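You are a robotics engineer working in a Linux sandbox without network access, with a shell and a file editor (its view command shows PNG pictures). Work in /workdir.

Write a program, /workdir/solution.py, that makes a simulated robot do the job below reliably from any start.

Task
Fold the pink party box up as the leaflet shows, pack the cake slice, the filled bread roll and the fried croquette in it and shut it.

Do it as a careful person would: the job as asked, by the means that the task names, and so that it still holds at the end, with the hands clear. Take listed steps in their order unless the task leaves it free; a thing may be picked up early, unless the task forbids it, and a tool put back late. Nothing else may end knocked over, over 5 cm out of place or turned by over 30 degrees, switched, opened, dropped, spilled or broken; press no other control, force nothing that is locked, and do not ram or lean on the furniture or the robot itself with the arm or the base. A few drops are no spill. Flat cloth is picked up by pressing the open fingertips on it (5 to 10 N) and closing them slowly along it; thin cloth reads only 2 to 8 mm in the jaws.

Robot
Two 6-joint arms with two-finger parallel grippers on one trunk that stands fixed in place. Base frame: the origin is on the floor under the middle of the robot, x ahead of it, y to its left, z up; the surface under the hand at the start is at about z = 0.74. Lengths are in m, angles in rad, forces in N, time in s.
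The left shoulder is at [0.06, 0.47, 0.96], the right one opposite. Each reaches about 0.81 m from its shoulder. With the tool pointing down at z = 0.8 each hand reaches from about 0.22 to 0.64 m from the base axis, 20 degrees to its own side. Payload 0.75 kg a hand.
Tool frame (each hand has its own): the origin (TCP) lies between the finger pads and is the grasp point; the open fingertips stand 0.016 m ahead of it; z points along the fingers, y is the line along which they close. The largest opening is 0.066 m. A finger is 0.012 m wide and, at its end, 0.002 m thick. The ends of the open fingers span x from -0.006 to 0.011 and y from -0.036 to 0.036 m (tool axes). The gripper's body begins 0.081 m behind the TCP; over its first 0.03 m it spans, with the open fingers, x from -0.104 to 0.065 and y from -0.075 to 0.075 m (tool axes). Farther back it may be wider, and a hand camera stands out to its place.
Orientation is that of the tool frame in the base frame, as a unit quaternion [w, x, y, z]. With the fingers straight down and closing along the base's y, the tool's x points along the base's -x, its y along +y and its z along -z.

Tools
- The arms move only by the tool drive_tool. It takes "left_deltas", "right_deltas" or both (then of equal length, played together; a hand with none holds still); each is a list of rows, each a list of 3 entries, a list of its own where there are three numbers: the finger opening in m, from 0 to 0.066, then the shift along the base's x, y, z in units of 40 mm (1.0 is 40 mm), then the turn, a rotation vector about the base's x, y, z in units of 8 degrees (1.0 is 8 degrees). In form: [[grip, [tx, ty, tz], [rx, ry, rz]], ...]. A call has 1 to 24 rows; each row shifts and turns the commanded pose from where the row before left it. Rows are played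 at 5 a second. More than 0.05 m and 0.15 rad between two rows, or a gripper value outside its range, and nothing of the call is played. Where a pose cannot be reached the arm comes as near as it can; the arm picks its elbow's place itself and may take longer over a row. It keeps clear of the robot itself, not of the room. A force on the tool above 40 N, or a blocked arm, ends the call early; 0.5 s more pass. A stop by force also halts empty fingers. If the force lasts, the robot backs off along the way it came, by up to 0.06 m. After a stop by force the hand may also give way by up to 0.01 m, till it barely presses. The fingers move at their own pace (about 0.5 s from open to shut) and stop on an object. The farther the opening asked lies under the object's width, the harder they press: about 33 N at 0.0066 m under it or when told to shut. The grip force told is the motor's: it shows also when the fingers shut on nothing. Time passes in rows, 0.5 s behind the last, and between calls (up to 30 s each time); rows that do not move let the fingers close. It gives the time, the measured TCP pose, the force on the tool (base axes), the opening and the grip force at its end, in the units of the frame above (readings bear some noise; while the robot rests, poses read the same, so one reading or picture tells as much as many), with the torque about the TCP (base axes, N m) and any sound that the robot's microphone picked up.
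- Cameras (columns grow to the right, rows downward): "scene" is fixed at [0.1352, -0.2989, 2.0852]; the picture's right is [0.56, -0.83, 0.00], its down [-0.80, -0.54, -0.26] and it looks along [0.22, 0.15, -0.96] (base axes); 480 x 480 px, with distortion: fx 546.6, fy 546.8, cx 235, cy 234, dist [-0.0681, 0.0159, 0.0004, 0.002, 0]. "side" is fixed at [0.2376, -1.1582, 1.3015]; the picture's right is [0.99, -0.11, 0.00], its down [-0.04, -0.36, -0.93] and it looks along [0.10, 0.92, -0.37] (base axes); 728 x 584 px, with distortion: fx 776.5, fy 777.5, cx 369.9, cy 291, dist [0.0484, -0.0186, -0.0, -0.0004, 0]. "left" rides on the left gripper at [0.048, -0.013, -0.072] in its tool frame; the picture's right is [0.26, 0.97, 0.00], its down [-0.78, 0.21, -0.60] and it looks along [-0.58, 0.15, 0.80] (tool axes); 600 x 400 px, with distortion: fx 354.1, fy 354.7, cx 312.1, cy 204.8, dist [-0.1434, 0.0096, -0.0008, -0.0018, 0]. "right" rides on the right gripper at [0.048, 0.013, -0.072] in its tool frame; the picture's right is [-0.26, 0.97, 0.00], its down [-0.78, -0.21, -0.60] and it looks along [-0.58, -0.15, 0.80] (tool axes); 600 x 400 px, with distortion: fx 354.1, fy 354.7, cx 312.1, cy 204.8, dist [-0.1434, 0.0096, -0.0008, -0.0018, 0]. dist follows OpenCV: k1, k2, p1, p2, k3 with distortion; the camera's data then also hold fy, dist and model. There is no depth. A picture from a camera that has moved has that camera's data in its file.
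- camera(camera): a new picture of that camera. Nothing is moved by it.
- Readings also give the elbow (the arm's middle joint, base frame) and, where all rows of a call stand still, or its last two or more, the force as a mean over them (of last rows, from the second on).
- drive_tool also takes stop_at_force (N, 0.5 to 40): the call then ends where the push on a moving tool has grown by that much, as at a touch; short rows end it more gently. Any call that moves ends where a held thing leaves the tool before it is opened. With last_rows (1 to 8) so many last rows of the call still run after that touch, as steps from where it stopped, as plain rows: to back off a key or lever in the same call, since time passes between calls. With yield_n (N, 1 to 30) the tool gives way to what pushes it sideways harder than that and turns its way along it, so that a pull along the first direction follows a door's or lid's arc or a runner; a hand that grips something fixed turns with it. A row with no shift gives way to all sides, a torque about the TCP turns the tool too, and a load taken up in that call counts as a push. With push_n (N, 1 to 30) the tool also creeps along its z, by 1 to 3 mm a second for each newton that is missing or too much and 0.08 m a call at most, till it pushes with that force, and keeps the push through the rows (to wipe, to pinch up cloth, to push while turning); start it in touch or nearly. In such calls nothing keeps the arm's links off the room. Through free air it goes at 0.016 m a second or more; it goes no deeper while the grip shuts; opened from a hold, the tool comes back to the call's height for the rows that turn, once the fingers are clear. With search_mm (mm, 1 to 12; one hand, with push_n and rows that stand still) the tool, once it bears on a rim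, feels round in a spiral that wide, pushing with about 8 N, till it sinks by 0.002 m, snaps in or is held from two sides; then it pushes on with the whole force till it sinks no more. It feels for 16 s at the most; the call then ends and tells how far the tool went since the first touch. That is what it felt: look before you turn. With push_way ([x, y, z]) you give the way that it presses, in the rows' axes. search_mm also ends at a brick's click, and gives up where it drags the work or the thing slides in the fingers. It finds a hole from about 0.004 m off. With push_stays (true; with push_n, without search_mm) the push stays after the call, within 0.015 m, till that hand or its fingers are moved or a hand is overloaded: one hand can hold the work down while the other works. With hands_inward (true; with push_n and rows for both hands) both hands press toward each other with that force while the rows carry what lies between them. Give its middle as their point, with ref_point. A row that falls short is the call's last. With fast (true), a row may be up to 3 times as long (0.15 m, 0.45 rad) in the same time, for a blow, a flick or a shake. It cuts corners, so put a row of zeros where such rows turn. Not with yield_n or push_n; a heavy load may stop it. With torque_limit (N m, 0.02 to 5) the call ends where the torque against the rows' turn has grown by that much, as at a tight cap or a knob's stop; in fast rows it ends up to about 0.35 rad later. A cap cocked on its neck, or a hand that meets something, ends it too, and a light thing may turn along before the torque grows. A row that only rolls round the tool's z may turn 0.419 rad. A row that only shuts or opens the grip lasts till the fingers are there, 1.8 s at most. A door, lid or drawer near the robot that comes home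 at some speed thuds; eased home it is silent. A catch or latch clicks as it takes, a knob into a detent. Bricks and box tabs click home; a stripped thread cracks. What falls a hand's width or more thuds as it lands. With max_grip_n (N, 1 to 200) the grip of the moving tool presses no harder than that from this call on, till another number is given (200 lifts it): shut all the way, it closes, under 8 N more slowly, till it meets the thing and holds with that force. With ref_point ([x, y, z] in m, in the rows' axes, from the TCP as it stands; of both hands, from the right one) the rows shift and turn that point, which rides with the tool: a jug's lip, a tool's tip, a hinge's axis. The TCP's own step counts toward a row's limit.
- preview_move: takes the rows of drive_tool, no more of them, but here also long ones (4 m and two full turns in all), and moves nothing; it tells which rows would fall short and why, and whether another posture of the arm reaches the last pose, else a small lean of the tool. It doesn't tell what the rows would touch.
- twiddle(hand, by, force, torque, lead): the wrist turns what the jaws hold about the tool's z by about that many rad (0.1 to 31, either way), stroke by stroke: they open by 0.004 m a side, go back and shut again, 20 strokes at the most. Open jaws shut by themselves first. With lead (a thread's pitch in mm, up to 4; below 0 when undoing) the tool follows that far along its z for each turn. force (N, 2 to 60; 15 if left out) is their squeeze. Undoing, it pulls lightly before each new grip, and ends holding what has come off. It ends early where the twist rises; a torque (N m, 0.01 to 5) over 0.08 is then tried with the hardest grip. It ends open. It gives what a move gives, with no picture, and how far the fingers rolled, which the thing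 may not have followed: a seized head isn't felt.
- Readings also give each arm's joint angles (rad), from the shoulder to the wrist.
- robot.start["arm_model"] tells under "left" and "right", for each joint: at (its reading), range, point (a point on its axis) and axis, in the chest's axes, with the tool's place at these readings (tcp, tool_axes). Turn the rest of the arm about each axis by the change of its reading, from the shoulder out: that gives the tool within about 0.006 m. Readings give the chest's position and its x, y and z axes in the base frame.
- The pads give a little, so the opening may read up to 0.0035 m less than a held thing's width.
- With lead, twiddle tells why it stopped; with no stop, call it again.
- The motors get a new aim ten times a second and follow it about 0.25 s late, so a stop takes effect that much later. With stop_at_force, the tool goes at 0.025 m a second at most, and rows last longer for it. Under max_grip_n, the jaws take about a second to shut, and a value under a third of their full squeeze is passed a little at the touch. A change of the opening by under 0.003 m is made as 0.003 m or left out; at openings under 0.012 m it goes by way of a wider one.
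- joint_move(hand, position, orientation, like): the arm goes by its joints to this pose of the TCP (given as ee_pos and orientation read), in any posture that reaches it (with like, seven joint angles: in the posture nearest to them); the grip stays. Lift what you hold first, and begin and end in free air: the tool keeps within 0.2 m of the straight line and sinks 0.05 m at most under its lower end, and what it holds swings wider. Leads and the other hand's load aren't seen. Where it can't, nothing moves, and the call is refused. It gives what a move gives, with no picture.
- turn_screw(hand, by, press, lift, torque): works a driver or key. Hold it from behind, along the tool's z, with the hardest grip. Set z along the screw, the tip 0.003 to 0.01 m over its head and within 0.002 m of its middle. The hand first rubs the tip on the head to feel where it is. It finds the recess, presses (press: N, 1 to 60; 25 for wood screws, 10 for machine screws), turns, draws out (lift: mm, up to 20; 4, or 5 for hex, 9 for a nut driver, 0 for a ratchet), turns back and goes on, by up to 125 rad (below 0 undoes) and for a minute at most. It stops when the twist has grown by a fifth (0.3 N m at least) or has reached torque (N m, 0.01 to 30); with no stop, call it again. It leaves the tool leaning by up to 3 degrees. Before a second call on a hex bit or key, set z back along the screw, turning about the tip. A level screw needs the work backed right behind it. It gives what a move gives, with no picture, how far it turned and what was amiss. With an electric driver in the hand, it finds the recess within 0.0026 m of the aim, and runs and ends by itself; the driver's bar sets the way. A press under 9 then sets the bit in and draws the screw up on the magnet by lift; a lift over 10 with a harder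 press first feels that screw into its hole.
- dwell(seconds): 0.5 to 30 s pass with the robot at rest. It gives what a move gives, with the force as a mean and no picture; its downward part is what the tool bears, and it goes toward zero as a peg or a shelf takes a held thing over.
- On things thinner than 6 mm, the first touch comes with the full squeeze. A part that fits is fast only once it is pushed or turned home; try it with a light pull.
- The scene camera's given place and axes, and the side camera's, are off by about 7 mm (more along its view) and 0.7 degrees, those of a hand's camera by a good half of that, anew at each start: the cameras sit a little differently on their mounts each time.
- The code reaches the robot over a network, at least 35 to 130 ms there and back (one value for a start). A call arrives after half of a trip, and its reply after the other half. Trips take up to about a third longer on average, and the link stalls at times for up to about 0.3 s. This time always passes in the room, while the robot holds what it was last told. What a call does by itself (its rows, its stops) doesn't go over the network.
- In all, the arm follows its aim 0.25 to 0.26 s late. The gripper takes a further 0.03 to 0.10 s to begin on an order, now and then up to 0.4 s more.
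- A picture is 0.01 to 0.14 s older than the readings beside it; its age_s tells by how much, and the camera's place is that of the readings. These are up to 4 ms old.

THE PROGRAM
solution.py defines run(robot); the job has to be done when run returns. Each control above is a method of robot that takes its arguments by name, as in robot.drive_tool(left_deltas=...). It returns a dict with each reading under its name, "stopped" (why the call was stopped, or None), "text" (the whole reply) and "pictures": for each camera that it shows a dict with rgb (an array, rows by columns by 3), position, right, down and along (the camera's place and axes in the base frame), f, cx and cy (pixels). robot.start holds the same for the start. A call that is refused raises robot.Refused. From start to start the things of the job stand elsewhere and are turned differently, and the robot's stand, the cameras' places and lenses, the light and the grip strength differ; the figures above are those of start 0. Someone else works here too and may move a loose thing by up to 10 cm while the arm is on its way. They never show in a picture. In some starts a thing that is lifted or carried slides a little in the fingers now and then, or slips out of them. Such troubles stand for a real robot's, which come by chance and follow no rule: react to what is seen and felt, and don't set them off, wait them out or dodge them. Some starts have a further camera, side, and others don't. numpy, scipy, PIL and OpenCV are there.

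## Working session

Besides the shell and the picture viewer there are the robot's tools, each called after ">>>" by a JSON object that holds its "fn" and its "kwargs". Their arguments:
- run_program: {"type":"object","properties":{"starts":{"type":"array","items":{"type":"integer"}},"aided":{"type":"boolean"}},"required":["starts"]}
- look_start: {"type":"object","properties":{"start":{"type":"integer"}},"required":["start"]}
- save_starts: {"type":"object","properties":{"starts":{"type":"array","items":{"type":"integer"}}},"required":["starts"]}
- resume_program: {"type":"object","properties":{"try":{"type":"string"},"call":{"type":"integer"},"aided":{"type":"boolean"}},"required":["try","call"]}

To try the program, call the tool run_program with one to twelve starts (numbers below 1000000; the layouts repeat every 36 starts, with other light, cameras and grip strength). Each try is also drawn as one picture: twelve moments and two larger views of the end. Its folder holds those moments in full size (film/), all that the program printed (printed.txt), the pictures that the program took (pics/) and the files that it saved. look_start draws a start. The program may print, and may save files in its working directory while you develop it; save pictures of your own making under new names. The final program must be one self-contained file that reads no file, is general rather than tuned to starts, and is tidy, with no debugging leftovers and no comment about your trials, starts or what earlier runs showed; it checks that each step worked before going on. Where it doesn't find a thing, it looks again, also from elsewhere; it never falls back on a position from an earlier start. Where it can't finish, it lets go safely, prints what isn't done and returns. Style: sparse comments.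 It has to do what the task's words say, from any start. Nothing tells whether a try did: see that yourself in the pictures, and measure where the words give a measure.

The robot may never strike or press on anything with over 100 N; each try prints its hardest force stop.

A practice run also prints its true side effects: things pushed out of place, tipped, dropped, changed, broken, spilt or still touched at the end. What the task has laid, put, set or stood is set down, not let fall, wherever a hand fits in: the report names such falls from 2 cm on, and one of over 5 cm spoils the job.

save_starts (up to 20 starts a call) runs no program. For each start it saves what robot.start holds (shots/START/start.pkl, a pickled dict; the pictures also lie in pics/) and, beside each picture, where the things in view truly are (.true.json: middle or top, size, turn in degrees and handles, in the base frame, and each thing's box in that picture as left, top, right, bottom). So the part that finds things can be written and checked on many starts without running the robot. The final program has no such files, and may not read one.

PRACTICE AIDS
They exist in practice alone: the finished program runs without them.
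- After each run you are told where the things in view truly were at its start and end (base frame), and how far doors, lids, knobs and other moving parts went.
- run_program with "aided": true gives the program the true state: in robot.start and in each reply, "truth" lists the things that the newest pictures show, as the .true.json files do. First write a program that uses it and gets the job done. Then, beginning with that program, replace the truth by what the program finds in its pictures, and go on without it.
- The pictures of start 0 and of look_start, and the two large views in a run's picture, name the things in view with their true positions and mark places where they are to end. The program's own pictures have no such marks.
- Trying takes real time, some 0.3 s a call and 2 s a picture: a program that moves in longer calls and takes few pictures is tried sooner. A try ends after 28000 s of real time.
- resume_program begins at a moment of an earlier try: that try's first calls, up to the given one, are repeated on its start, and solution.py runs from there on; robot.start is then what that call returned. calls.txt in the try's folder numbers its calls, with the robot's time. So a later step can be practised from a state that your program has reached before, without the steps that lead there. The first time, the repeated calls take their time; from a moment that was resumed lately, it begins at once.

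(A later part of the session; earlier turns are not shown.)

```bash
cd /workdir && cat dev/core.py dev/base.py
```

```text
"""Folds the party box, packs the three foods and shuts it.

The box is tracked as a model of hinged panels that is fitted to the pictures. Each step is planned on that model,
done with one hand holding and one working, and looked at before the next one begins.
"""
import copy
from contextlib import suppress
from functools import partial
from itertools import product

import cv2
import numpy as np
from scipy.spatial import ConvexHull
from scipy.spatial.transform import Rotation as Rot

D = np.pi / 180
X, _, Z = np.eye(3)
TABLE = 740.0            # all lengths are in mm
TIP = np.array([2.7, 0, 16.3])      # the point between the fingertips, in the tool frame
OPEN = 66.0


class Trouble(Exception):
    """A step went wrong in a way that another try may mend."""


def unit(v):
    v = np.asarray(v, float)
    return v / np.linalg.norm(v)


def rot(axis, deg):
    x, y, z = unit(axis)
    k = np.array([[0, -z, y], [z, 0, -x], [-y, x, 0]])
    return np.eye(3) + np.sin(deg * D) * k + (1 - np.cos(deg * D)) * k @ k


def rotvec(R):
    return Rot.from_matrix(R).as_rotvec()


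def turn(v):
    return Rot.from_rotvec(v).as_matrix()


def frame(z, y):
    z = unit(z)
    y = unit(y - z * (y @ z))
    return np.column_stack([np.cross(y, z), y, z])


def sin(deg):
    return np.sin(deg * D)


def cos(deg):
    return np.cos(deg * D)


def wrap(deg):
    return (deg + 180) % 360 - 180


JOINTS = [0, 1, 3, 4, 5, 6]


class Kinematics:
    """Six joints to the point between the fingertips, and back."""

    def __init__(self, model, chest):
        self.at = np.array(model['at'])[JOINTS]
        self.range = np.array(model['range'])[JOINTS]
        self.points = (np.array(model['point'])[JOINTS] + chest) * 1000
        self.axes = np.array([unit(a) for a in np.array(model['axis'])[JOINTS]])
        u, _, v = np.linalg.svd(np.array(model['tool_axes']).T)
        self.R = u @ v
        self.tip = (np.array(model['tcp']) + chest) * 1000 + self.R @ TIP
        self.shoulder, elbow, wrist = self.points[[1, 2, 4]]
        self.upper, self.fore = np.linalg.norm(elbow - self.shoulder), np.linalg.norm(wrist - elbow)
        self.hand = self.R.T @ (self.tip - wrist)
        self.angles = self.arm_angles(wrist)

    def forward(self, q):
        R, t, A, P = np.eye(3), np.zeros(3), [], []
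        for axis, point, Ri in zip(self.axes, self.points, turn(self.axes * (q - self.at)[:, None])):
            A.append(R @ axis)
            P.append(R @ point + t)
            t, R = t + R @ (point - Ri @ point), R @ Ri
        p = R @ self.tip + t
        return p, R @ self.R, np.vstack([np.cross(A, p - np.array(P)).T, np.transpose(A)])

    def reach(self, p, R):
        return np.linalg.norm(p - R @ self.hand - self.shoulder)

    def arm_angles(self, wrist):
        d = wrist - self.shoulder
        a, b, c = self.upper, self.fore, min(np.linalg.norm(d), self.upper + self.fore - 1)
        rise = np.arctan2(d[2], np.hypot(d[0], d[1])) + np.arccos((a * a + c * c - b * b) / (2 * a * c))
        bend = np.arccos((a * a + b * b - c * c) / (2 * a * b))
        return np.array([np.arctan2(d[1], d[0]) * self.axes[0, 2], -rise, -bend])

    def inverse(self, p, R, near=None):
        q = self.at.copy()
        q[:3] += self.arm_angles(p - R @ self.hand) - self.angles
        q[3:] = 0
        _, R0, J = self.forward(q)
        roll, pitch, last = J[3:, 3:].T
        B = frame(roll, pitch)
        a, b, c = Rot.from_matrix(B.T @ R @ R0.T @ B).as_euler('ZYZ')
        options = [np.array([a, b, c]), np.array([a + np.pi, -b, c + np.pi])]
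        goal = np.zeros(3) if near is None else near[3:]
        options = [goal + (o * [1, 1, np.sign(roll @ last)] - goal + np.pi) % (2 * np.pi) - np.pi for o in options]
        q[3:] = options[0] if near is None else min(options, key=lambda o: np.abs(o - goal).sum())
        for _ in range(2):
            p1, R1, J = self.forward(q)
            J[:3] /= 1000
            step = J.T @ np.linalg.solve(J @ J.T + 1e-5 * np.eye(6), np.r_[(p - p1) / 1000, rotvec(R @ R1.T)])
            q += np.clip(step, -0.02, 0.02)
        return q


class Arm:
    """Turns wanted fingertip poses and forces into rows, allowing for the joints' sag and friction."""
    FRICTION = np.array([[1.8, 2, 8.3, 2.5, 2, 5], [0.006, 0.021, 0, 0, 0, 0]]) * 1e-3      # at no reach, and per mm
    SAG = np.array([0, 63, 0, 0, 40, 0]) * 1e-6
    STIFFNESS = np.array([97, 230, 300, 50, 160, 20]) * 1e3
    TRIM = np.array([0.85, 0.6, 0.55, 0.8, 0.6, 0.75])

    def __init__(self, start, name):
        self.name = name
        self.kin = Kinematics(start['arm_model'][name], np.array(start['chest position']))
        self.side = np.sign(self.kin.shoulder[1])
        self.offset, self.limits = np.zeros(6), self.kin.range.T       # offset: true joint angles less the read ones
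        self.bias, self.slack, self.friction = np.zeros((3, 6))
        self.read(start)
        self.grip, self.holding = min(OPEN, self.width), False
        self.resync(True)

    def read(self, reply):
        w, x, y, z = reply[self.name + '_orientation']
        R = Rot.from_quat([x, y, z, w]).as_matrix()
        tip = np.array(reply[self.name + '_ee_pos']) * 1000 + R @ TIP
        self.q = self.kin.inverse(tip, R, np.array(reply[self.name + '_joint angles'])[JOINTS]) + self.offset
        self.tip, self.R, _ = self.kin.forward(self.q)
        self.width = reply[self.name + '_grip_width'] * 1000

    def commanded(self, q, J):
        return self.kin.forward(q + self.SAG * J[2] - self.bias - self.offset + self.friction * self.slack)[:2]

    def resync(self, free):
        """Tell the commanded pose from the measured one, which is exact only at rest in free air."""
        self.aim_q, self.loaded_q, self.push, self.synced = self.q.copy(), self.q.copy(), np.zeros(3), free
        self.command = self.commanded(self.q, self.kin.forward(self.q)[2])

    def correct(self, offset):
        change, self.offset = offset - self.offset, offset.copy()
        self.limits = self.kin.range.T + [np.maximum(offset, 0), np.minimum(offset, 0)]
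        self.q, self.aim_q, self.loaded_q = self.q + change, self.aim_q + change, self.loaded_q + change
        self.tip, self.R, _ = self.kin.forward(self.q)

    def learn(self, most=22):
        """At rest in free air, the error that is left trims later moves."""
        if not self.synced:
            self.resync(True)
        elif np.linalg.norm(self.tip - self.aim()[0]) > most:
            self.synced = False
            raise Trouble(f'the {self.name} hand is held up')
        change = np.clip(self.bias + (self.q - self.aim_q) * self.TRIM, -2.5 * D, 2.5 * D) - self.bias
        self.bias, self.aim_q, self.loaded_q = self.bias + change, self.aim_q + change, self.loaded_q + change

    def aim(self):
        return self.kin.forward(self.aim_q)[:2]

    def above(self, p, R, height):
        """The point over p at that height or more, drawn in as far as the arm's reach asks."""
        p = np.r_[p[:2], max(p[2], TABLE + height)]
        return p + unit((self.kin.shoulder - p) * [1, 1, 0]) * max(self.kin.reach(p, R) - 594, 0) * 1.1

    def upright(self, p, R, rest, near):
        """The joints at the rest pose, with the hand stood up from this pose without a spin."""
        q, tilt = self.kin.inverse(p, R, near), np.cross(R[:, 2], -Z)
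        for t in (0.25, 0.5, 0.75, 1):
            q = self.kin.inverse(p + (rest - p) * t, turn(tilt / np.sinc(np.arccos(min(-R[2, 2], 1)) / np.pi) * t) @ R, q)
        return np.clip(q, self.limits[0] + 0.3, self.limits[1] - 0.3)

    def row(self, p, R, grip, push):
        q = np.clip(self.kin.inverse(p, R, self.aim_q), self.limits[0] + 0.03, self.limits[1] - 0.03)
        J = self.kin.forward(q)[2]
        loaded = q + push @ J[:3] / self.STIFFNESS
        self.slack = np.clip(self.slack + (loaded - self.loaded_q) / 0.002, -1, 1)
        self.aim_q, self.loaded_q, self.grip, self.push = q, loaded, grip, push
        self.friction = [1, abs(J[2, 1])] @ self.FRICTION
        (p0, R0), (p1, R1) = self.command, self.commanded(loaded, J)
        shift, spin = p1 - p0 - (R1 - R0) @ TIP, rotvec(R1 @ R0.T)
        k = max(1, np.linalg.norm(shift) / 49.5, np.linalg.norm(spin) / 0.149)
        shift, R1 = np.round(shift / k, 1), turn(spin / k) @ R0      # the robot keeps its aim in tenths of a mm
        self.command = p0 + shift + (R1 - R0) @ TIP, R1
        return [float(np.clip(grip, 0, OPEN)) / 1000, list(shift / 40), list(spin / k / (8 * D))]


def at(p=None, R=None, grip=None, push=(0, 0, 0), step=None):
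    """A waypoint; what is None stays as it was. step is the longest shift of a row on the way there."""
    return p, R, grip, np.array(push, float), step


class Motion:
    def __init__(self, robot, start):
        self.robot, self.clicks = robot, 0
        self.arms = self.left, self.right = Arm(start, 'left'), Arm(start, 'right')

    def go(self, ways, step=30, hold=0, free=False, **options):
        """Play waypoints, {arm: [...]}, in step, then rest for hold rows. free: the move ends without touching."""
        now = {a: (*a.aim(), a.grip, a.push) for a in ways}
        rows = {a: [] for a in ways}
        for i in range(max(map(len, ways.values()))):
            goal, n = dict(now), 1
            for a, way in ways.items():
                if i < len(way):
                    p, R, _, push = now[a]
                    *goal[a], longest = [old if new is None else new for new, old in zip(way[i], (*now[a], step))]
                    p1, R1, _, push1 = goal[a]
                    n = max(n, np.linalg.norm(p1 - p) / longest, np.linalg.norm(rotvec(R1 @ R.T)) / (7.5 * D),
                            np.linalg.norm(push1 - push) / 5)
            n = int(np.ceil(n - 1e-3))
            for a in ways:
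                (p, R, grip, push), (p1, R1, grip1, push1) = now[a], goal[a]
                spin = rotvec(R1 @ R.T)
                rows[a] += [a.row(p + (p1 - p) * t, turn(spin * t) @ R, grip + (grip1 - grip) * t, push + (push1 - push) * t)
                            for t in np.arange(1, n + 1) / n]
            now = goal
        for a in ways:
            rows[a] += [[rows[a][-1][0], [0, 0, 0], [0, 0, 0]]] * hold
        for part in np.array_split(np.arange(len(rows[a])), -(-len(rows[a]) // 24)):
            self.drive({a: rows[a][part[0]:part[-1] + 1] for a in ways}, **options)
        for a in ways if free else ():
            a.learn()

    def drive(self, rows, **options):
        try:
            reply = self.robot.drive_tool(**{a.name + '_deltas': rows[a] for a in rows}, **options)
            for a in self.arms:
                a.read(reply)
        except self.robot.Refused as refusal:
            reply = {'stopped': None, 'text': f'out of reach: {refusal}'}
        self.clicks += reply['text'].count('click')
        if reply['stopped'] or 'out of reach' in reply['text']:
            for a in self.arms if reply['stopped'] else rows:
                a.resync(False)
            raise Trouble(reply['stopped'] or 'a pose is out of reach')

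    def shut(self, arm, force):
        arm.holding = True
        self.go({arm: [at(grip=0)]}, hold=7, max_grip_n=force)

    def open(self, arm, grip):
        self.go({arm: [at(grip=grip)]}, hold=3, max_grip_n=200)
        arm.holding = False

    def let_go(self):
        """Open the hands that hold something, and draw both back along their fingers."""
        for arm in self.arms:
            if arm.holding or 2 < arm.width < 22:
                self.open(arm, min(arm.width + 22, OPEN))
        back = {arm: arm.tip - arm.R[:, 2] * min(TABLE + 90 - arm.tip[2], 70) for arm in self.arms if arm.tip[2] < TABLE + 85}
        if back:
            self.go({arm: [at(arm.tip, arm.R), at(arm.above(p, arm.R, 0))] for arm, p in back.items()}, step=20)

    def travel(self, goals, height):
        """Free move, {arm: (p, R, grip)}: up to that height, by way of the arm's upright rest pose, and down to p."""
        ways, spins = {}, {}
        for a, (p, R, grip) in goals.items():
            rest = np.array([370, 225 * a.side, TABLE + max(height, 120)])
            p0, R0 = a.aim()
            spins[a] = a.upright(p0, R0, rest, a.aim_q), a.upright(p, R, rest, None)
            ways[a] = ([at(a.above(p0, R0, height), step=25), at(rest, a.kin.forward(spins[a][0])[1])],
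                       [at(a.above(p, R, height), R, grip), at(p, step=25)])
        n = 1 + int(max(abs(q1 - q0).max() for q0, q1 in spins.values()) / 1.5)
        for a, (q0, q1) in spins.items():
            ways[a] = ways[a][0] + [at(R=a.kin.forward(q)[1]) for q in np.linspace(q0, q1, n + 1)[1:]] + ways[a][1]
        self.go(ways, step=40, free=True)
class Bench(Motion):
    """Keeps track of the box and the foods, and moves them about the table."""
    SPOTS = {'base': [(0, 15), (0, -30)], 'back': [(0, 90)], 'lid': [(0, 165), (0, 230)], 'front': [(0, -100)],
             'inner': [(0, -165)], ('side', 1): [(105, 0)], ('side', -1): [(-105, 0)]}

    def __init__(self, robot, start):
        super().__init__(robot, start)
        self.estimate, self.table, self.white, self.seen = Estimate(), None, {}, {}
        self.outcomes, self.attempt, self.locked = [{}], 0, False

    @property
    def box(self):
        return self.estimate.box

    @property
    def angles(self):
        return self.estimate.angles

    @property
    def foods(self):
        """Where they were last seen; those in the box go with it."""
        return {kind: food.carried(box, self.box) if food.inside(box) else food for kind, (food, box) in self.seen.items()}

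    def raised(self):
        return [name for name, (R, _) in panel_frames(self.angles).items() if R[2, 2] < 0.99]

    def things(self, box, but=()):
        """Points on the raised panels and on the foods, were the box in that pose."""
        now = self.box
        foods = [now.carried(box, f.points) if f.inside(now) else f.points for f in self.foods.values() if f.kind not in but]
        return np.vstack([panel_points(box, self.angles, [name for name in self.raised() if name not in but]), *foods])

    def move(self, goals):
        top = max(panel_points(self.box, {**self.angles, **angles}, PANELS)[:, 2].max() for angles in self.outcomes)
        self.travel(goals, max(top - TABLE + 28, 90))

    def parked(self, arm, y=480):
        return np.array([300, y * arm.side, TABLE + 200]), down(X), OPEN

    def picture(self, arm=None):
        name = arm.name if arm else 'scene'
        picture = self.estimate.place(Picture(self.robot.camera(camera=name)['pictures'][name], arm))
        if name not in self.white:
            self.white[name] = picture.table_colour()
        picture.balance(self.white[name])
        return picture

    def explain(self, pictures, shift):
        """Fit the likeliest outcome of the last step to the pictures. Gives how many rim samples agree and how many don't."""
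        fits = []
        for angles in self.outcomes:
            estimate = copy.deepcopy(self.estimate)
< truncated lines 333-455 >
...lf.confirm(planned, *goals)
        self.go({o.arm: [at(planned.carried(self.box, o.p) + Z * 15)] for o in options}, step=25)
        for o in options:
            o.arm.learn(12)

    def press(self, spots, force):
        self.go({arm: [at(p + Z * 5, step=6), at(p - Z, push=-Z * 3, step=3)] for arm, p in spots.items()})
        if any(arm.tip[2] > p[2] + 7 for arm, p in spots.items()):
            raise Trouble('something is in the way of the fingers')
        self.go({arm: [at(arm.tip, push=-Z * force)] for arm in spots})

    def footing(self, box):
        """The margin that the box leaves to the table's edge, the leaflet and the foods beside it."""
        points = panel_points(box, self.angles, PANELS)
        beside = [f.gap(points) - 8 for f in self.foods.values() if not f.inside(self.box)]
        return min(box(*MIDDLE)[0] - self.table.near - 22, self.table.room(points), *beside)

    def draggers(self, box, goal):
        """Rated ways for a hand to press on the flat card and go along with it to that pose."""
        half, options = box.towards(goal, 0.5), []
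        things = [self.things(box), self.things(goal)]
        spots = [(*spot, 3) for name, spots in self.SPOTS.items() if name not in self.raised() for spot in spots]
        for arm, spot, deg, bulk in product(self.arms, spots, (6, 20, 34), (0, 70, -70)):
            way = home(arm, half(*spot))
            R = lean(heading(way), deg) @ down(-heading(way + bulk))
            poses = [(b(*spot), b.R @ half.R.T @ R, 0) for b in (box, goal)]
            cost = deg / 10 + abs(bulk) / 30 + np.linalg.norm(spot - MIDDLE) / 60
            inset = min(p[0] for p, _, _ in poses) - self.table.near
            options.append(Option(arm, poses, cost, spot=np.array(spot), margin=inset, shared=1, graze=9))
        return [o.rate(self.table, things) for o in options]

    def pinches(self, *boxes):
        """Ways to take an upright side between the pads, with the box in each of these poses."""
        sides, height = [s for s in (1, -1) if self.angles['side', s] > 70], 44 if self.locked else 32
        return [Option(arm, [(box(s * 84, y, height), lean(box.y, tilt) @ down(box.y * bulk), 48) for box in boxes],
                       abs(y) / 10 + abs(tilt) / 10, side=s)
                for s, arm, y, tilt, bulk in product(sides, self.arms, (0, -20, 20), range(-36, 37, 12), (-1, 1))]

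    def pinch(self, option, planned):
        """Take a side; this also stands it upright, while the box slides to suit the fingers."""
        self.go({option.arm: [at(planned.carried(self.box, option.p) - self.box.x * 2.5 * option.side, step=8)]})
        self.shut(option.arm, 20)
        if not 0.7 < option.arm.width < 7:
            raise Trouble('the side is not held')
        self.estimate.fold({('side', option.side): 90}, 2)

    def pull(self, option, goal):
        box, arm = self.box, option.arm
        self.approach([option], box)
        self.pinch(option, box)
        start, p, R = self.box, arm.tip, arm.R
        self.estimate.put(Estimate.BOX, np.r_[goal.c[:2], goal.yaw], (8, 8, 3))
        self.go({arm: [at(start.carried(b, p), b.R @ start.R.T @ R) for b in (start.towards(goal, 0.5), goal)]}, step=12)

    def slide(self, hands, goal):
        box = self.box
        self.approach(hands, box)
        path = [self.box.towards(goal, t) for t in np.linspace(0, 1, 5)]
        self.press({o.arm: path[0](*o.spot) for o in hands}, 7)
        self.estimate.put(Estimate.BOX, np.r_[goal.c[:2], goal.yaw], (12, 12, 4 if len(hands) == 2 else 10))
        ways = {o.arm: [at(np.r_[b(*o.spot)[:2], o.arm.tip[2]], b.R @ box.R.T @ o.R, step=10,
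                           push=5 * unit(b(*o.spot) - a(*o.spot) + 1e-6) - Z * 7) for a, b in zip(path, path[1:])]
                for o in hands}
        self.go({o.arm: ways[o.arm] + [at(push=-Z * 7), at(), at(goal(*o.spot) + Z * 20, step=10)] for o in hands})

    def mover(self, box, goal, least=0):
        """A way to move the box between these poses: by a side, or flat under the fingertips (of both hands, to turn it)."""
        def apart(a, b):
            return (a.arm is self.left and np.linalg.norm(a.spot - b.spot) >= 135
                    and min((p[0] - q[0])[1] for p, q in zip(a.poses, b.poses)) > 90)

        for o in ranked(o.rate(self.table, [self.things(box), self.things(goal)]) for o in self.pinches(box, goal))[:1]:
            if o.margin > least + 3:
                self.note('drag', goal, o.margin, [o])  #DEV
                return partial(self.pull, o, goal)
        options = self.draggers(box, goal)
        margin, *hands = choose(options, options, apart, lambda o: o)
        if margin > least:
            self.note('drag', goal, margin, hands)  #DEV
            return partial(self.slide, hands, goal)
        for o in ranked(options) if goal.yaw == box.yaw else ():
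            if np.linalg.norm(o.spot - MIDDLE) < 120 and o.margin > least:
                self.note('drag', goal, o.margin, [o])  #DEV
                return partial(self.slide, [o], goal)

    def clearance(self, box, goal):
        """How far the card stays from the leaflet and from the robot's column on its way between these poses."""
        points = np.vstack([panel_points(box.towards(goal, t), self.angles, PANELS) for t in (0.3, 0.6, 1)])
        return min(self.table.room(points), np.hypot(*points.T[:2]).min() - COLUMN)

    def turning_place(self, spin):
        """Where there is both room and reach to turn the box by that much."""
        turns = [[centred(np.array([x, y, TABLE]), self.box.yaw + a) for a in (0, spin)]
                 for x in range(400, 299, -10) for y in range(60, 161, 20)]
        turns.sort(key=lambda t: np.linalg.norm(t[0](*MIDDLE)[:2] - (400, 80)) / 10 - min(self.clearance(*t), 10))
        return next((t for t in turns[:20] if self.mover(*t)), turns[0])

    def drag(self, goal):
        """Move the box towards that pose; a wide turn is made in parts."""
        box = self.box
        spin = wrap(goal.yaw - box.yaw)
        if abs(spin) > 55:
            start, end = self.turning_place(45 * np.sign(spin))
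            goal = end if box.near(start, 45, 1) else start
        elif self.clearance(box, goal) < -8:
            goal = centred(goal(*MIDDLE), box.yaw)
        half, level = box.towards(goal, 0.5), centred(goal(*MIDDLE), box.yaw)
        for part, least in [(goal, 0), (half, 0)] + [(level, 0)] * (not box.near(level, 15, 1)) + [(half, -8)]:
            move = self.mover(box, part, least)
            if move:
                move()
                return self.inspect(0)
        raise Trouble('the box is out of reach')

    def plan(self, box, step, least):
        """step(box) gives the worker's and the holder's options, the worked panels, and angles that these pass through."""
        if self.footing(box) <= least:
            return -np.inf, None, None
        workers, holders, worked, states = step(box)
        riders = [name for name in states[-1] if name not in worked]
        things, now = self.things(box, worked + riders), panel_points(box, self.angles, worked + riders)
        last = np.vstack([things, panel_points(box, {**self.angles, **states[-1]}, riders)])
        swept = np.vstack([things] + [panel_points(box, {**self.angles, **angles}, worked + riders) for angles in states])
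        margin, worker, holder = choose([o.rate(self.table, [things, things, last], now, least) for o in workers], holders,
                                        lambda a, b: a.line == b.line, lambda o: o.rate(self.table, [swept], now, least), least)
        return min(margin, self.footing(box)), worker, holder

    def best_pose(self, step, usual):
        """The pose nearest to the usual one that leaves a step a good margin, or else the best one; and that margin."""
        best, goal = -15, usual
        changes = np.mgrid[-60:61:20, -40:41:40, -10:11:10].reshape(3, -1).T
        changes = sorted(changes, key=lambda d: np.linalg.norm(d * (1, 1, 3)))
        for scale, enough in ((1, 10), (0.4, 5)):
            x, y, yaw = *goal.c[:2], goal.yaw
            for change in changes:
                if best >= enough:
                    break
                pose = Pose(*((x, y, yaw) + change * scale))
                margin = self.plan(pose, step, best + 1)[0]
                if margin > best + 1:
                    best, goal = margin, pose
        self.note('goal', goal, best, [])  #DEV
        return goal, best

    def arrange(self, step, usual):
        """Drag the box to where a step can be done, at or near its usual pose; gives the hands' options there."""
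        goal, wanted = None, 4
        for _ in range(14):
            margin, *hands = self.plan(self.box, step, wanted) if self.box.near(usual, 110, 19) else [-np.inf]
            if margin > wanted:
                self.note('plan', self.box, margin, hands)  #DEV
                return hands
            if goal:
                wanted -= 2 * (self.box.near(goal, 20, 8) and wanted > -6)
                self.drag(goal)
            else:
                goal, best = self.best_pose(step, usual)
                if best < -8:
                    break
                wanted = min(wanted, best - 3)
        raise Trouble('no place is found for the next step')

    def engage(self, step, usual, force=20):
        """Hold the box down with one hand and bring the other to its place; gives that one's option."""
        worker, holder = self.arrange(step, usual)
        planned = self.box
        self.approach([worker, holder], planned)
        if holder.grip:
            self.pinch(holder, planned)
        else:
            self.press({holder.arm: planned.carried(self.box, holder.p)}, force)
        self.confirm(planned, worker.arm)
        return worker

    def grasps(self, food, askew):
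        """Ways to take a food: the fingertips' place, the hand's orientation, the width between the pads and a cost."""
        ways = {'cake slice': [(90, 42, 0), (0, 54, 6), (62, 53, 10), (118, 53, 10)],
                'croquette': [(90, 24, 0), (60, 30, 8), (120, 30, 8), (0, 58, 24)],
                'bread roll': [(a, 51, 0) for a in range(0, 180, 30)]}[food.kind]
        for angle, width, cost in ways:
            for flip in (0, 180) if askew or not cost else ():
                closing = rot(Z, angle + flip) @ food.axis
                for tilt in (0, 12, -12, 24, -24, 33, -33, 40, -40, 46, -46):
                    R = rot(closing, tilt) @ frame(-Z, closing)
                    p = food.centre + Z * food.height / 2 + R[:, 2] * (food.height / 4 - 3 * sin(abs(tilt))) / cos(tilt)
                    yield p, R, width, cost + abs(tilt) / 8 + max(15 + 20 * R[2] @ SIGHT, 0)

    def transfers(self, food, places, height, askew):
        """Rated ways to take the food to one of these places: a Food, the floor's height, the hand's lean and a cost."""
        things, options = self.things(self.box, [food.kind]), []
        for (p, R, width, cost), (place, floor, tilt, extra) in product(self.grasps(food, askew), places):
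            spin = tilt @ frame(Z, place.axis) @ frame(Z, R[:, 0] * [1, 1, 0] if food.kind == 'bread roll' else food.axis).T
            p1, angle = place.centre + spin @ (p - food.centre) + Z * floor, rotvec(spin)
            span = max(np.ptp(food.points @ R[:, 1]), width)
            poses = [(p, R, min(span + 22, OPEN)), ((p + p1) / 2 + Z * height, turn(angle / 2) @ R, width),
                     (p1, spin @ R, min(span + 7, OPEN))]
            option = Option(self.right, poses, cost + extra + np.linalg.norm(angle), width=width, height=height, up=tilt[:, 2],
                            margin=min(jaw_gap(things, *pose) for pose in poses[::2]))
            option.place = place  #DEV
            options.append(option.rate(self.table, [things], least=-2))
        return ranked(options)

    def spot(self, kind, near):
        """Look for a food near that point with the right hand's camera."""
        found = [f for f in find_foods(self.picture(self.right), self.table, near[:2], (70, 70), 1) if f.kind == kind]
        if not found:
            raise Trouble(f'the {kind} is not where it should be')
        self.seen[kind] = min(found, key=lambda f: np.linalg.norm(f.centre - near)), self.box

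    def sight(self, kind, transfers):
        """Hover over a food until the way chosen to move it still suits what the hand's camera shows."""
        planned = None
        for _ in range(4):
            ways = transfers(self.foods[kind])
            if not ways:
                raise Trouble(f'no way is found to move the {kind}')
            for o in ways if planned else ():
                if o.merit > ways[0].merit - 8 and np.linalg.norm(o.p - planned.p) < 25 and np.trace(o.R @ planned.R.T) > 2.8:
                    return o
            planned = ways[0]
            self.move({self.right: (planned.p + planned.R @ (12, 0, -75), planned.R, OPEN),
                       self.left: self.lookout(self.left, self.box(0, 60))})
            self.spot(kind, planned.p)
        raise Trouble(f'the {kind} keeps moving')

    def carry(self, kind, transfers, before_placing=lambda p: p):
        """Take a food to another place with the right hand, or put it back if that can't be done."""
        arm, o = self.right, self.sight(kind, transfers)
        self.note('carry', o.place, o.margin, [o])  #DEV
        (p, R, grip), _, (p1, R1, grip1) = o.poses
        self.go({arm: [at(p - R[:, 2] * 33, R)]}, step=20, free=True)
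        food = self.foods[kind]
        self.spot(kind, p)
        if np.linalg.norm(self.foods[kind].centre - food.centre) > 4 + self.attempt:
            raise Trouble(f'the {kind} has moved')
        halfway = p + R[:, 2] * (TABLE + food.height - 8 - p[2]) / R[2, 2]
        self.go({arm: [at(p - R[:, 2] * 30, grip=grip), at(halfway, step=8)]})
        if arm.tip[2] > halfway[2] + 6.5 + self.attempt / 2:
            raise Trouble(f'a finger has come down on the {kind}')
        self.go({arm: [at(p, step=8)]})
        self.shut(arm, 4)
        held, rise = arm.width, o.up * o.height / o.up[2]
        if not food.width - 14 < held < o.width + 2:
            raise Trouble(f'the {kind} is not held well')
        try:
            self.go({arm: [at(p + Z * o.height, step=12), at(p1 + rise + Z * 5, R1)]}, step=20, free=True)
            p1 = before_placing(p1)
            self.go({arm: [at(p1 + rise - o.up * 5, step=5)]}, free=True)
        except Trouble:
            if arm.width > held - 7:
                self.go({arm: [at(p + Z * o.height, R, step=20), at(p + Z * 2, step=8)]})
            raise
        if arm.width < held - 7:
            raise Trouble(f'the {kind} has slipped')
        self.go({arm: [at(p1 + o.up * min(o.height - 6, 15), step=10), at(p1, step=4)]})
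        self.open(arm, grip1)
        self.go({arm: [at(p1 + R1 @ (0, 0, -30), step=10), at(p1 + R1 @ (0, 0, -75) + Z * 10),
                       at(p1 + R1 @ (12, 0, -75) + Z * 10, grip=OPEN)]})
        self.spot(kind, p1)
```

```bash
cd /workdir && sed -n 50,180p dev/base.py; grep -n "def lift_edge" -A 14 runs/096_start133/solution.py; cat build.py ed.py st.py
```

```text
        fits = []
        for angles in self.outcomes:
            estimate = copy.deepcopy(self.estimate)
            estimate.loosen(Estimate.BOX, (shift, shift, shift / 3))
            estimate.loosen(np.r_[Estimate.OFFSET['left'], Estimate.OFFSET['right']], 0.04 * D)
            estimate.loosen(Estimate.FOLDS, np.where(np.abs(estimate.x[Estimate.FOLDS]) > 5, shift / 5, 0))
            estimate.fold(angles)
            agree, differ = np.sum([estimate.fit(picture) for picture in pictures], 0)
            fits.append((agree / 15 - differ - 12 * bool(fits), agree, differ, estimate))
        _, agree, differ, estimate = max(fits, key=lambda fit: fit[0])
        self.fits = fits  #DEV
        if agree > 3 * differ:
            self.estimate, self.outcomes = estimate, [{}]
            for arm in self.arms:
                arm.correct(estimate.x[Estimate.OFFSET[arm.name]])
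        return agree, differ

    def views(self, arm, target, height):
        """The poses from which the arm's camera sees the target between the fingers."""
        options = []
        for bulk in range(0, 360, 30):
            for way, deg in [(0, 0)] + [(way, deg) for way in range(0, 360, 45) for deg in (17, 34)]:
                R = lean(heading(way), deg) @ down(heading(bulk))
                ray = R @ SIGHT
                p = target + ray * (height - 88 * R[2, 2]) / ray[2] - R @ (45, 0, -88)
                if p[0] > 270 and p[1] * arm.side > -200:
                    options.append(Option(arm, [(p, R, OPEN)], bulk=heading(bulk)).rate(self.table, [np.zeros((0, 3))]))
        return [o for o in options if o.margin > 14]

    def lookout(self, arm, target):
        wanted = target + (-70, 190 * arm.side, 0)
        options = [o for o in self.views(arm, target, 220) if (o.p - target)[1] * arm.side > 130]
        if not options:
            return self.parked(arm)
        return min(options, key=lambda o: np.linalg.norm((o.p - wanted)[:2]) - 150 * o.bulk @ heading(-30 * arm.side)).poses[0]

    def find_box(self, picture, yaws):
        score, *pose = self.estimate.search(picture, yaws)
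        if score > 0.4:
            self.estimate.put(Estimate.BOX, pose, (12, 12, 3))
            self.estimate.fit(picture)
        return score > 0.4

    def inspect(self, shift=5):
        """Look the box over with all cameras, and search for it if it isn't as expected."""
        self.let_go()
        expected = copy.deepcopy(self.estimate)
        for attempt in range(4):
            self.move({arm: self.lookout(arm, self.box(0, 40)) for arm in self.arms})
            pictures = [self.picture(), self.picture(self.left), self.picture(self.right)]
            worked, (agree, differ) = self.outcomes[0], self.explain(pictures, shift)
            if agree > 3 * differ:
                for name in LEAVES:
                    if name in worked:
                        self.estimate.measure(pictures, name)
                return
            if attempt in (1, 2):
                self.move({arm: self.parked(arm, 400 + 60 * attempt) for arm in self.arms})
                pictures = [self.picture()]
            self.estimate = copy.deepcopy(expected)
            if attempt < 3:
                self.find_box(pictures[0], self.box.yaw + (np.arange(-45, 46, 3) if attempt < 2 else np.arange(0, 360, 4)))
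        raise Trouble('the box is not found')

    def confirm(self, planned, *arms):
        """Check from where the hands are that the box still lies as planned, and refine its pose."""
        agree, differ = self.explain([self.picture(arm) for arm in arms], 4)
        if agree <= 3 * differ + 20:
            agree, differ = self.explain([self.picture()], 4)
        if 0 < differ >= agree / 3 or not self.box.near(planned, 14, 5):
            raise Trouble('the box has moved')

    def calibrate(self):
        """Look at the blank in postures far apart until the cameras' places on the hands are known."""
        for arm, other in (self.arms, self.arms[::-1]):
            options = self.views(arm, self.box(0, 30), 110)
            joints, taken = np.array([arm.kin.inverse(o.p, o.R) * [1, 1, 1, 1, 1, 0.4] for o in options]), []
            mount = Estimate.CAMERA[arm.name][:3]
            while len(taken) < min(len(options) / 3, 7) and self.estimate.P.diagonal()[mount].max() > 1.2:
                known = joints[taken] if taken else joints.mean(0)
                taken.append(np.linalg.norm(joints[:, None] - known, axis=2).min(1).argmax())
                self.move({arm: options[taken[-1]].poses[0], other: self.parked(other)})
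                self.explain([self.picture(arm)], 0)

    def survey(self):
        """Find the blank, the table and the foods, and calibrate the arms and cameras on the blank."""
        self.estimate, self.table = Estimate(), None
        for y in (480, 600, 330):
            self.move({arm: self.parked(arm, y) for arm in self.arms})
            picture = self.picture()
            if self.find_box(picture, range(-180, 180, 4)):
                break
        else:
            raise Trouble('the blank is not found')
        self.table = Table(picture, self.estimate.silhouette(picture, self.estimate.x)[0])
        self.inspect(0)
        self.calibrate()
        self.move({arm: self.parked(arm) for arm in self.arms})
        agree, differ = self.explain([self.picture()], 0)
        if agree <= 8 * differ:
            raise Trouble('the blank has moved')
        self.table = Table(picture, self.estimate.silhouette(picture, self.estimate.x)[0])
        self.table.widen(self.picture(self.right))
        self.find_foods()

    def find_foods(self):
        found, spots = {}, [(x, y) for y in (-250, -80, -380) for x in (350, 520)]
        for spot in [None, *spots]:
            if spot:
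                options = self.views(self.right, np.r_[spot, TABLE], 200)
                self.move({self.left: self.parked(self.left), self.right: max(options, key=lambda o: -o.R[2, 2]).poses[0]})
            else:
                self.move({arm: self.parked(arm, 560) for arm in self.arms})
            for picture in [self.picture()] + ([self.picture(self.right)] if spot else []):
                found = {**{f.kind: f for f in find_foods(picture, self.table)}, **found}
            if len(found.keys() | {f.kind for f in self.foods.values() if f.inside(self.box)}) == len(Food.SIZES):
                self.seen.update({kind: (food, self.box) for kind, food in found.items()})
                return
        raise Trouble('not found: ' + ', '.join(kind for kind in Food.SIZES if kind not in found))

    def approach(self, options, planned):
        """Bring the hands to just over their first poses, checking on the way that the box is still there."""
        height = max(max(o.p[2] for o in options) - TABLE + 30, self.things(planned)[:, 2].max(initial=0) - TABLE + 28, 90)
        goals = {o.arm: (o.arm.above(o.p, o.R, height), o.R, o.grip) for o in options}
        self.move({arm: goals.get(arm) or self.parked(arm) for arm in self.arms})
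        self.confirm(planned, *goals)
        self.go({o.arm: [at(planned.carried(self.box, o.p) + Z * 15)] for o in options}, step=25)
        for o in options:
            o.arm.learn(12)

    def press(self, spots, force):
1371:    def lift_edge(self, arm, hinge, out, length):
1372-        """Lift a panel off the table by the friction on its edge, so that it stays ajar. Gives the felt crease."""
1373-        edge, force = arc(hinge, out, 0, length, 1.5), (10, 13, 8)[self.attempt % 3]
1374-        self.go({arm: [at(edge + out * 10 + Z * 3, step=5), at(edge + out * 10, push=-Z * 2.5, step=3),
1375-                       at(edge, push=-Z * 2.5 - out * 3, step=4), at(push=-Z * 2.5 - out * force)]})
1376-        miss = arm.tip - edge
1377-        felt = hinge + out * np.clip(miss @ out + 2, -8, 8) + Z * np.clip(miss[2], -4, 4)
1378-        self.go({arm: [at(push=-Z * k - out * force) for k in (1.2, 0)] +
1379-                      [at(arc(hinge, out, a, length, 1.5), push=-out * force) for a in (2, 6, *np.linspace(14, 42, 4))]})
1380-        self.go({arm: [at(arc(felt, out, 25, length + 6, 1.5)), at(arc(felt, out, 0, length + 8, -4), step=8)]})
1381-        return felt
1382-
1383-    def fold_over(self, worker, name, hinge, out, length, top, hold):
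1384-        """Lift a panel, get beneath it, and hold it folded to top so that it springs back to where it should stand."""
1385-        arm, R = worker.arm, worker.R
import sys,glob,pickle,base64,zlib,re
# build.py final | build.py [from=RUN_startN:STEP] [last=N] [film=a,b] [extra=file]
A=dict(a.split('=') for a in sys.argv[1:] if '=' in a)
parts=[open(f'dev/{n}.py').read() for n in ('core','model','see','plan','base','job')]
src='\n\n'.join(parts)
if 'final' in sys.argv:
    src=''.join(l for l in src.splitlines(True) if '#DEV' not in l)
else:
    st=None
    if 'from' in A:
        r,k=A['from'].split(':'); s=pickle.load(open(f'runs/{r}/state.pkl','rb'))[int(k)]; st=base64.b64encode(zlib.compress(pickle.dumps(s))).decode(); print('resume',r,'call',s[2])
    src+=f"\nSTATE={st!r}\nLAST={A.get('last',99)}\nFILM={A.get('film','').split(',')}\n"+open('dev/dbg.py').read()+(open(f"dev/{A['extra']}.py").read() if 'extra' in A else '')
compile(src,'solution.py','exec'); open(A.get('out','solution.py'),'w').write(src)
def sub(f,*pairs):
    f=f if '.' in f else f'dev/{f}.py'; s=open(f).read()
    for a,b in zip(pairs[::2],pairs[1::2]):
        assert s.count(a)==1,(f,a,s.count(a)); s=s.replace(a,b)
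    open(f,'w').write(s)
# attempts per step
import sys,glob,re
for pat in sys.argv[1:]:
  for d in sorted(glob.glob(f'runs/{pat}_start*')):
    try: L=open(d+'/log.txt').read().split('\n')
    except OSError: continue
    step=-1; n={}; dr={}; tr={}
    for l in L:
        if l.startswith('==='): step=int(l.split()[2])
        elif l.startswith('plan') and step not in (14,15,16) or l.startswith('carry'): n[step]=n.get(step,0)+1
        elif l.startswith('drag'): dr[step]=dr.get(step,0)+1
        elif l.startswith('trying'): tr[step]=tr.get(step,0)+1
    print(d[5:],'DONE' if any(l.startswith('DONE') for l in L) else 'fail','tries',{k:v for k,v in n.items() if v>1},'drags',sum(dr.values()),{k:v for k,v in dr.items() if v>2},'troubles',tr)
```

```bash
cd /workdir && cat dev/e20.py dev/e22.py; cat dev/plan.py; grep -n "def pad" -A8 dev/*.py | head -30
```

```text
def _lift(self, arm, hinge, out, length):
    edge, force = arc(hinge, out, 0, length, 1.5), 10
    sg=np.sign(out@arm.R[:,1]); cs=[np.array([k,sg*33,0]) for k in (-6,6)]; c=min(cs,key=lambda c:(arm.R@c)@out); R0=arm.aim()[1]
    e0=edge+R0@c; z0=[0]
    def rep(full=False):
        d=arm.tip+arm.R@c-e0
        return '%5.1f %5.1f'%(d@out,d[2]-z0[0])
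    for rnd in range(ROUNDS):
      for tag,dn,deep,light in VARS:
        self.go({arm: [at(edge + out * 10 + Z * 3, step=5), at(edge + out * 10, push=-Z * 5, step=3)]})
        z0[0]=(arm.tip+arm.R@c-e0)[2]; low=np.r_[edge[:2],arm.tip[2]]
        if tag=='A':
            self.go({arm: [at(edge + out * 10 + Z * 8, step=5)]})
            self.go({arm: [at(edge + out * 10 + Z * 3, step=5), at(edge + out * 10, push=-Z * 2.5, step=3),
                       at(edge, push=-Z * 2.5 - out * 3, step=4), at(push=-Z * 2.5 - out * force)]}); a=b=rep(); dn2=2.5
        else:
            self.go({arm: [at(low + out * 10, push=-Z * dn), at(low-out*deep, push=-Z * dn - out * light, step=3)]}); a=rep(); dn2=5
            self.go({arm: [at(low,push=-Z*dn2-out*3),at(push=-Z*dn2-out*3),at(push=-Z*dn2-out*3),at(push=-Z * dn2 - out * force)]}); b=rep()
        self.go({arm: [at(push=-Z * k - out * force) for k in (dn2/2, 0)] +
                      [at(arc(hinge, out, a, length, 1.5), push=-out * force) for a in (2, 6, 14)]})
        print('>>>',tag,arm.name[0],np.round(out[:2]).astype(int).tolist(),'floor %4.1f'%z0[0],'|',a,'|',b,'|',rep(),'OK' if (arm.tip-edge)@out>-8 else 'FAIL')
        self.go({arm: [at(arc(hinge, out, 10, length+14, 1.5)),at(edge + out * 10 + Z * 15, step=5)]})
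    if STOP: raise SystemExit
    return Job.lift_edge(self,arm,hinge,out,length)
Dev.lift_edge=_lift
ROUNDS=1; STOP=False
VARS=(('A',0,0,0),('M',0.5,6,0),('O',1.5,3,1.5))
def _lift(self, arm, hinge, out, length):
    edge=arc(hinge, out, 0, length, 1.5); sg=np.sign(out@arm.R[:,1]); c=min([np.array([k,sg*33,0]) for k in (-6,6)],key=lambda c:(arm.R@c)@out)
    e0=edge+arm.aim()[1]@c; L=[]; real=self.drive
    def drive(rows,**k):
        Job.drive(self,rows,**k); d=arm.tip+arm.R@c-e0; T=self.robot.cur
        L.append((d@out,d[2],max([T[n]['now'] for n in T if n.endswith(('side','wing','flap')) and -5<T[n].get('now',-9)<86] or [0])))
    self.drive=drive
    try: return Job.lift_edge(self,arm,hinge,out,length)
    finally:
        del self.drive
        if len(L)>4: print('>>>',arm.name[0],np.round(out[:2]).astype(int).tolist(),'floor %4.1f'%L[0][1],*['| %5.1f %4.1f'%(o,z-L[0][1]) for o,z,_ in L[1:3]],'| lifted %.0f left %.0f'%(L[3][2],L[4][2]))
Dev.lift_edge=_lift
PLATFORM = 184.0, 833.0      # front edge and top of the robot's own base plate
COLUMN = 90.0       # radius of the column beneath that plate
SIGHT = np.array([-sin(22), 0, cos(22)])      # from a hand's camera through the gap between its fingers


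def lean(toward, deg):
    return rot(np.cross(Z, toward), deg)


def down(bulk):
    """Fingers down, with the hand's bulky side (tool -x) facing that way."""
    return frame(-Z, np.cross(Z, bulk))


def heading(deg):
    return np.array([cos(deg), sin(deg), 0])


def home(arm, p):
    d = arm.kin.shoulder - p
    return np.arctan2(d[1], d[0]) / D


def pad(R, side, grip=OPEN):
    """From the tip of the finger on that side to the point between the tips."""
    return -np.sign(side @ R[:, 1]) * R[:, 1] * grip / 2


def hand_blocks(grip):
    """The hand as blocks (x, y and z ranges) about the point between the tips: body first, then fingers."""
    blocks = [(-22, 22, -75, 75, -113, -88), (22, 65, -18, 18, -110, -80), (-104, -55, -22, 22, -145, -108),
              (-55, 30, -30, 30, -150, -113), (-28, 28, -28, 28, -240, -150)]
    for w, y0, y1, z0, z1 in ((12, 1, 11, -25, -12), (17, 3, 17, -38, -25), (22, 4, 24, -52, -38), (26, 5, 31, -88, -52)):
        blocks += [(-w, w, grip / 2 + y0, grip / 2 + y1, z0, z1), (-w, w, -grip / 2 - y1, -grip / 2 - y0, z0, z1)]
    blocks = np.array(blocks, float).reshape(-1, 3, 2)
    return blocks.mean(2), np.diff(blocks)[..., 0] / 2


GRID = np.array([(x, y, z) for x in (-1, 0, 1) for y in (-1, -0.5, 0, 0.5, 1) for z in (-1, 0, 1)])


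def block_gap(local, centres, halves):
    d = np.abs(local[:, None] - centres) - halves
    return np.min(np.linalg.norm(np.maximum(d, 0), axis=2) + np.minimum(d.max(2), 0), initial=99)


def jaw_gap(points, p, R, grip):
    """How far these points stay from the fingertips and from the room between the fingers."""
    return block_gap((points - p) @ R, [(0, 0, -45)], (7, grip / 2 + 2, 45))


class Hand:
    def __init__(self, p, R, grip):
        self.p, self.R = p, R
        self.centres, self.halves = hand_blocks(grip)
        self.points = (self.centres[:, None] + self.halves[:, None] * GRID).reshape(-1, 3) @ R.T + p
        self.body = self.points[:5 * len(GRID)]

    def gap(self, points, blocks=slice(None)):
        local = (points - self.p) @ self.R
        return block_gap(local[np.linalg.norm(local + 100 * Z, axis=1) < 200], self.centres[blocks], self.halves[blocks])


class Option:
    """One way for an arm to do a step, with the smallest margin (mm) that it leaves."""
    reach, margin, graze, line, shared, hands = 592, 99, 4, 0, None, None

    def __init__(self, arm, poses, cost=0.0, **data):
        self.arm, self.poses, self.cost = arm, poses, cost
        self.__dict__.update(data)
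        self.p, self.R, self.grip = poses[0]

    def margins(self, table, things, worked):
        kin, q = self.arm.kin, None
        self.why = 'given'  #DEV
        yield self.margin
        self.why = 'reach'  #DEV
        yield self.reach - max(kin.reach(p, R) for p, R, _ in self.poses)
        for i, pose in enumerate(self.poses):
            hand = Hand(*pose)
            self.hands.append(hand)
            self.why = 'platform'  #DEV
            yield np.maximum(hand.points[:, 0] - PLATFORM[0], hand.points[:, 2] - PLATFORM[1]).min() - 10
            self.why = 'table'  #DEV
            yield min(hand.body[:, 2].min() - TABLE - 5, table.room(hand.points))
            self.why = 'things'  #DEV
            yield min(hand.gap(things[min(i, len(things) - 1)]) + self.graze, hand.gap(worked, slice(5)))
        for p, R, _ in self.poses:
            q = kin.inverse(p, R, q)
            self.why = 'j' + str(np.argmin((q - self.arm.limits) * [[1], [-1]]))  #DEV
            yield min(np.min((q - self.arm.limits) * [[1], [-1]]) / D * 2 - 7, q[4] / D - 10)

    def rate(self, table, things, worked=np.zeros((0, 3)), least=-10):
        """things: what the hand must miss, pose by pose. worked: what its fingers alone may touch."""
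        if self.hands is None:
            self.hands = []
            why = 'given'  #DEV
            for margin in self.margins(table, things, worked):
                if margin < self.margin: why = self.why  #DEV
                self.margin = min(self.margin, margin)
                if margin <= least:
                    self.margin = -np.inf
                    break
            self.why = why  #DEV
        return self

    @property
    def merit(self):
        return worth(self.margin) - self.cost


def worth(margin):
    return min(margin, 18) - max(10 - margin, 0)


def ranked(options):
    return sorted((o for o in options if o.margin > -np.inf), key=lambda o: -o.merit)


def choose(workers, holders, match, rate, least=-10):
    """The best matching pair of options that keeps the hands apart, after its smallest margin."""
    best, choice, holders, most = -np.inf, (-np.inf, None, None), sorted(holders, key=lambda o: o.cost), worth(99)
    for w in ranked(workers):
        for h in holders:
            if w.merit + 2 * most - h.cost <= best:
                break
            if w.arm is not h.arm and match(w, h) and w.merit + rate(h).merit + most > best:
                apart = min(min(a.gap(h.hands[0].points), h.hands[0].gap(a.points)) for a in w.hands[:w.shared]) - 8
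                if w.merit + h.merit + worth(apart) > best and apart > least:
                    best, choice = w.merit + h.merit + worth(apart), (min(w.margin, h.margin, apart), w, h)
    return choice
dev/plan.py:24:def pad(R, side, grip=OPEN):
dev/plan.py-25-    """From the tip of the finger on that side to the point between the tips."""
dev/plan.py-26-    return -np.sign(side @ R[:, 1]) * R[:, 1] * grip / 2
dev/plan.py-27-
dev/plan.py-28-
dev/plan.py-29-def hand_blocks(grip):
dev/plan.py-30-    """The hand as blocks (x, y and z ranges) about the point between the tips: body first, then fingers."""
dev/plan.py-31-    blocks = [(-22, 22, -75, 75, -113, -88), (22, 65, -18, 18, -110, -80), (-104, -55, -22, 22, -145, -108),
dev/plan.py-32-              (-55, 30, -30, 30, -150, -113), (-28, 28, -28, 28, -240, -150)]
```

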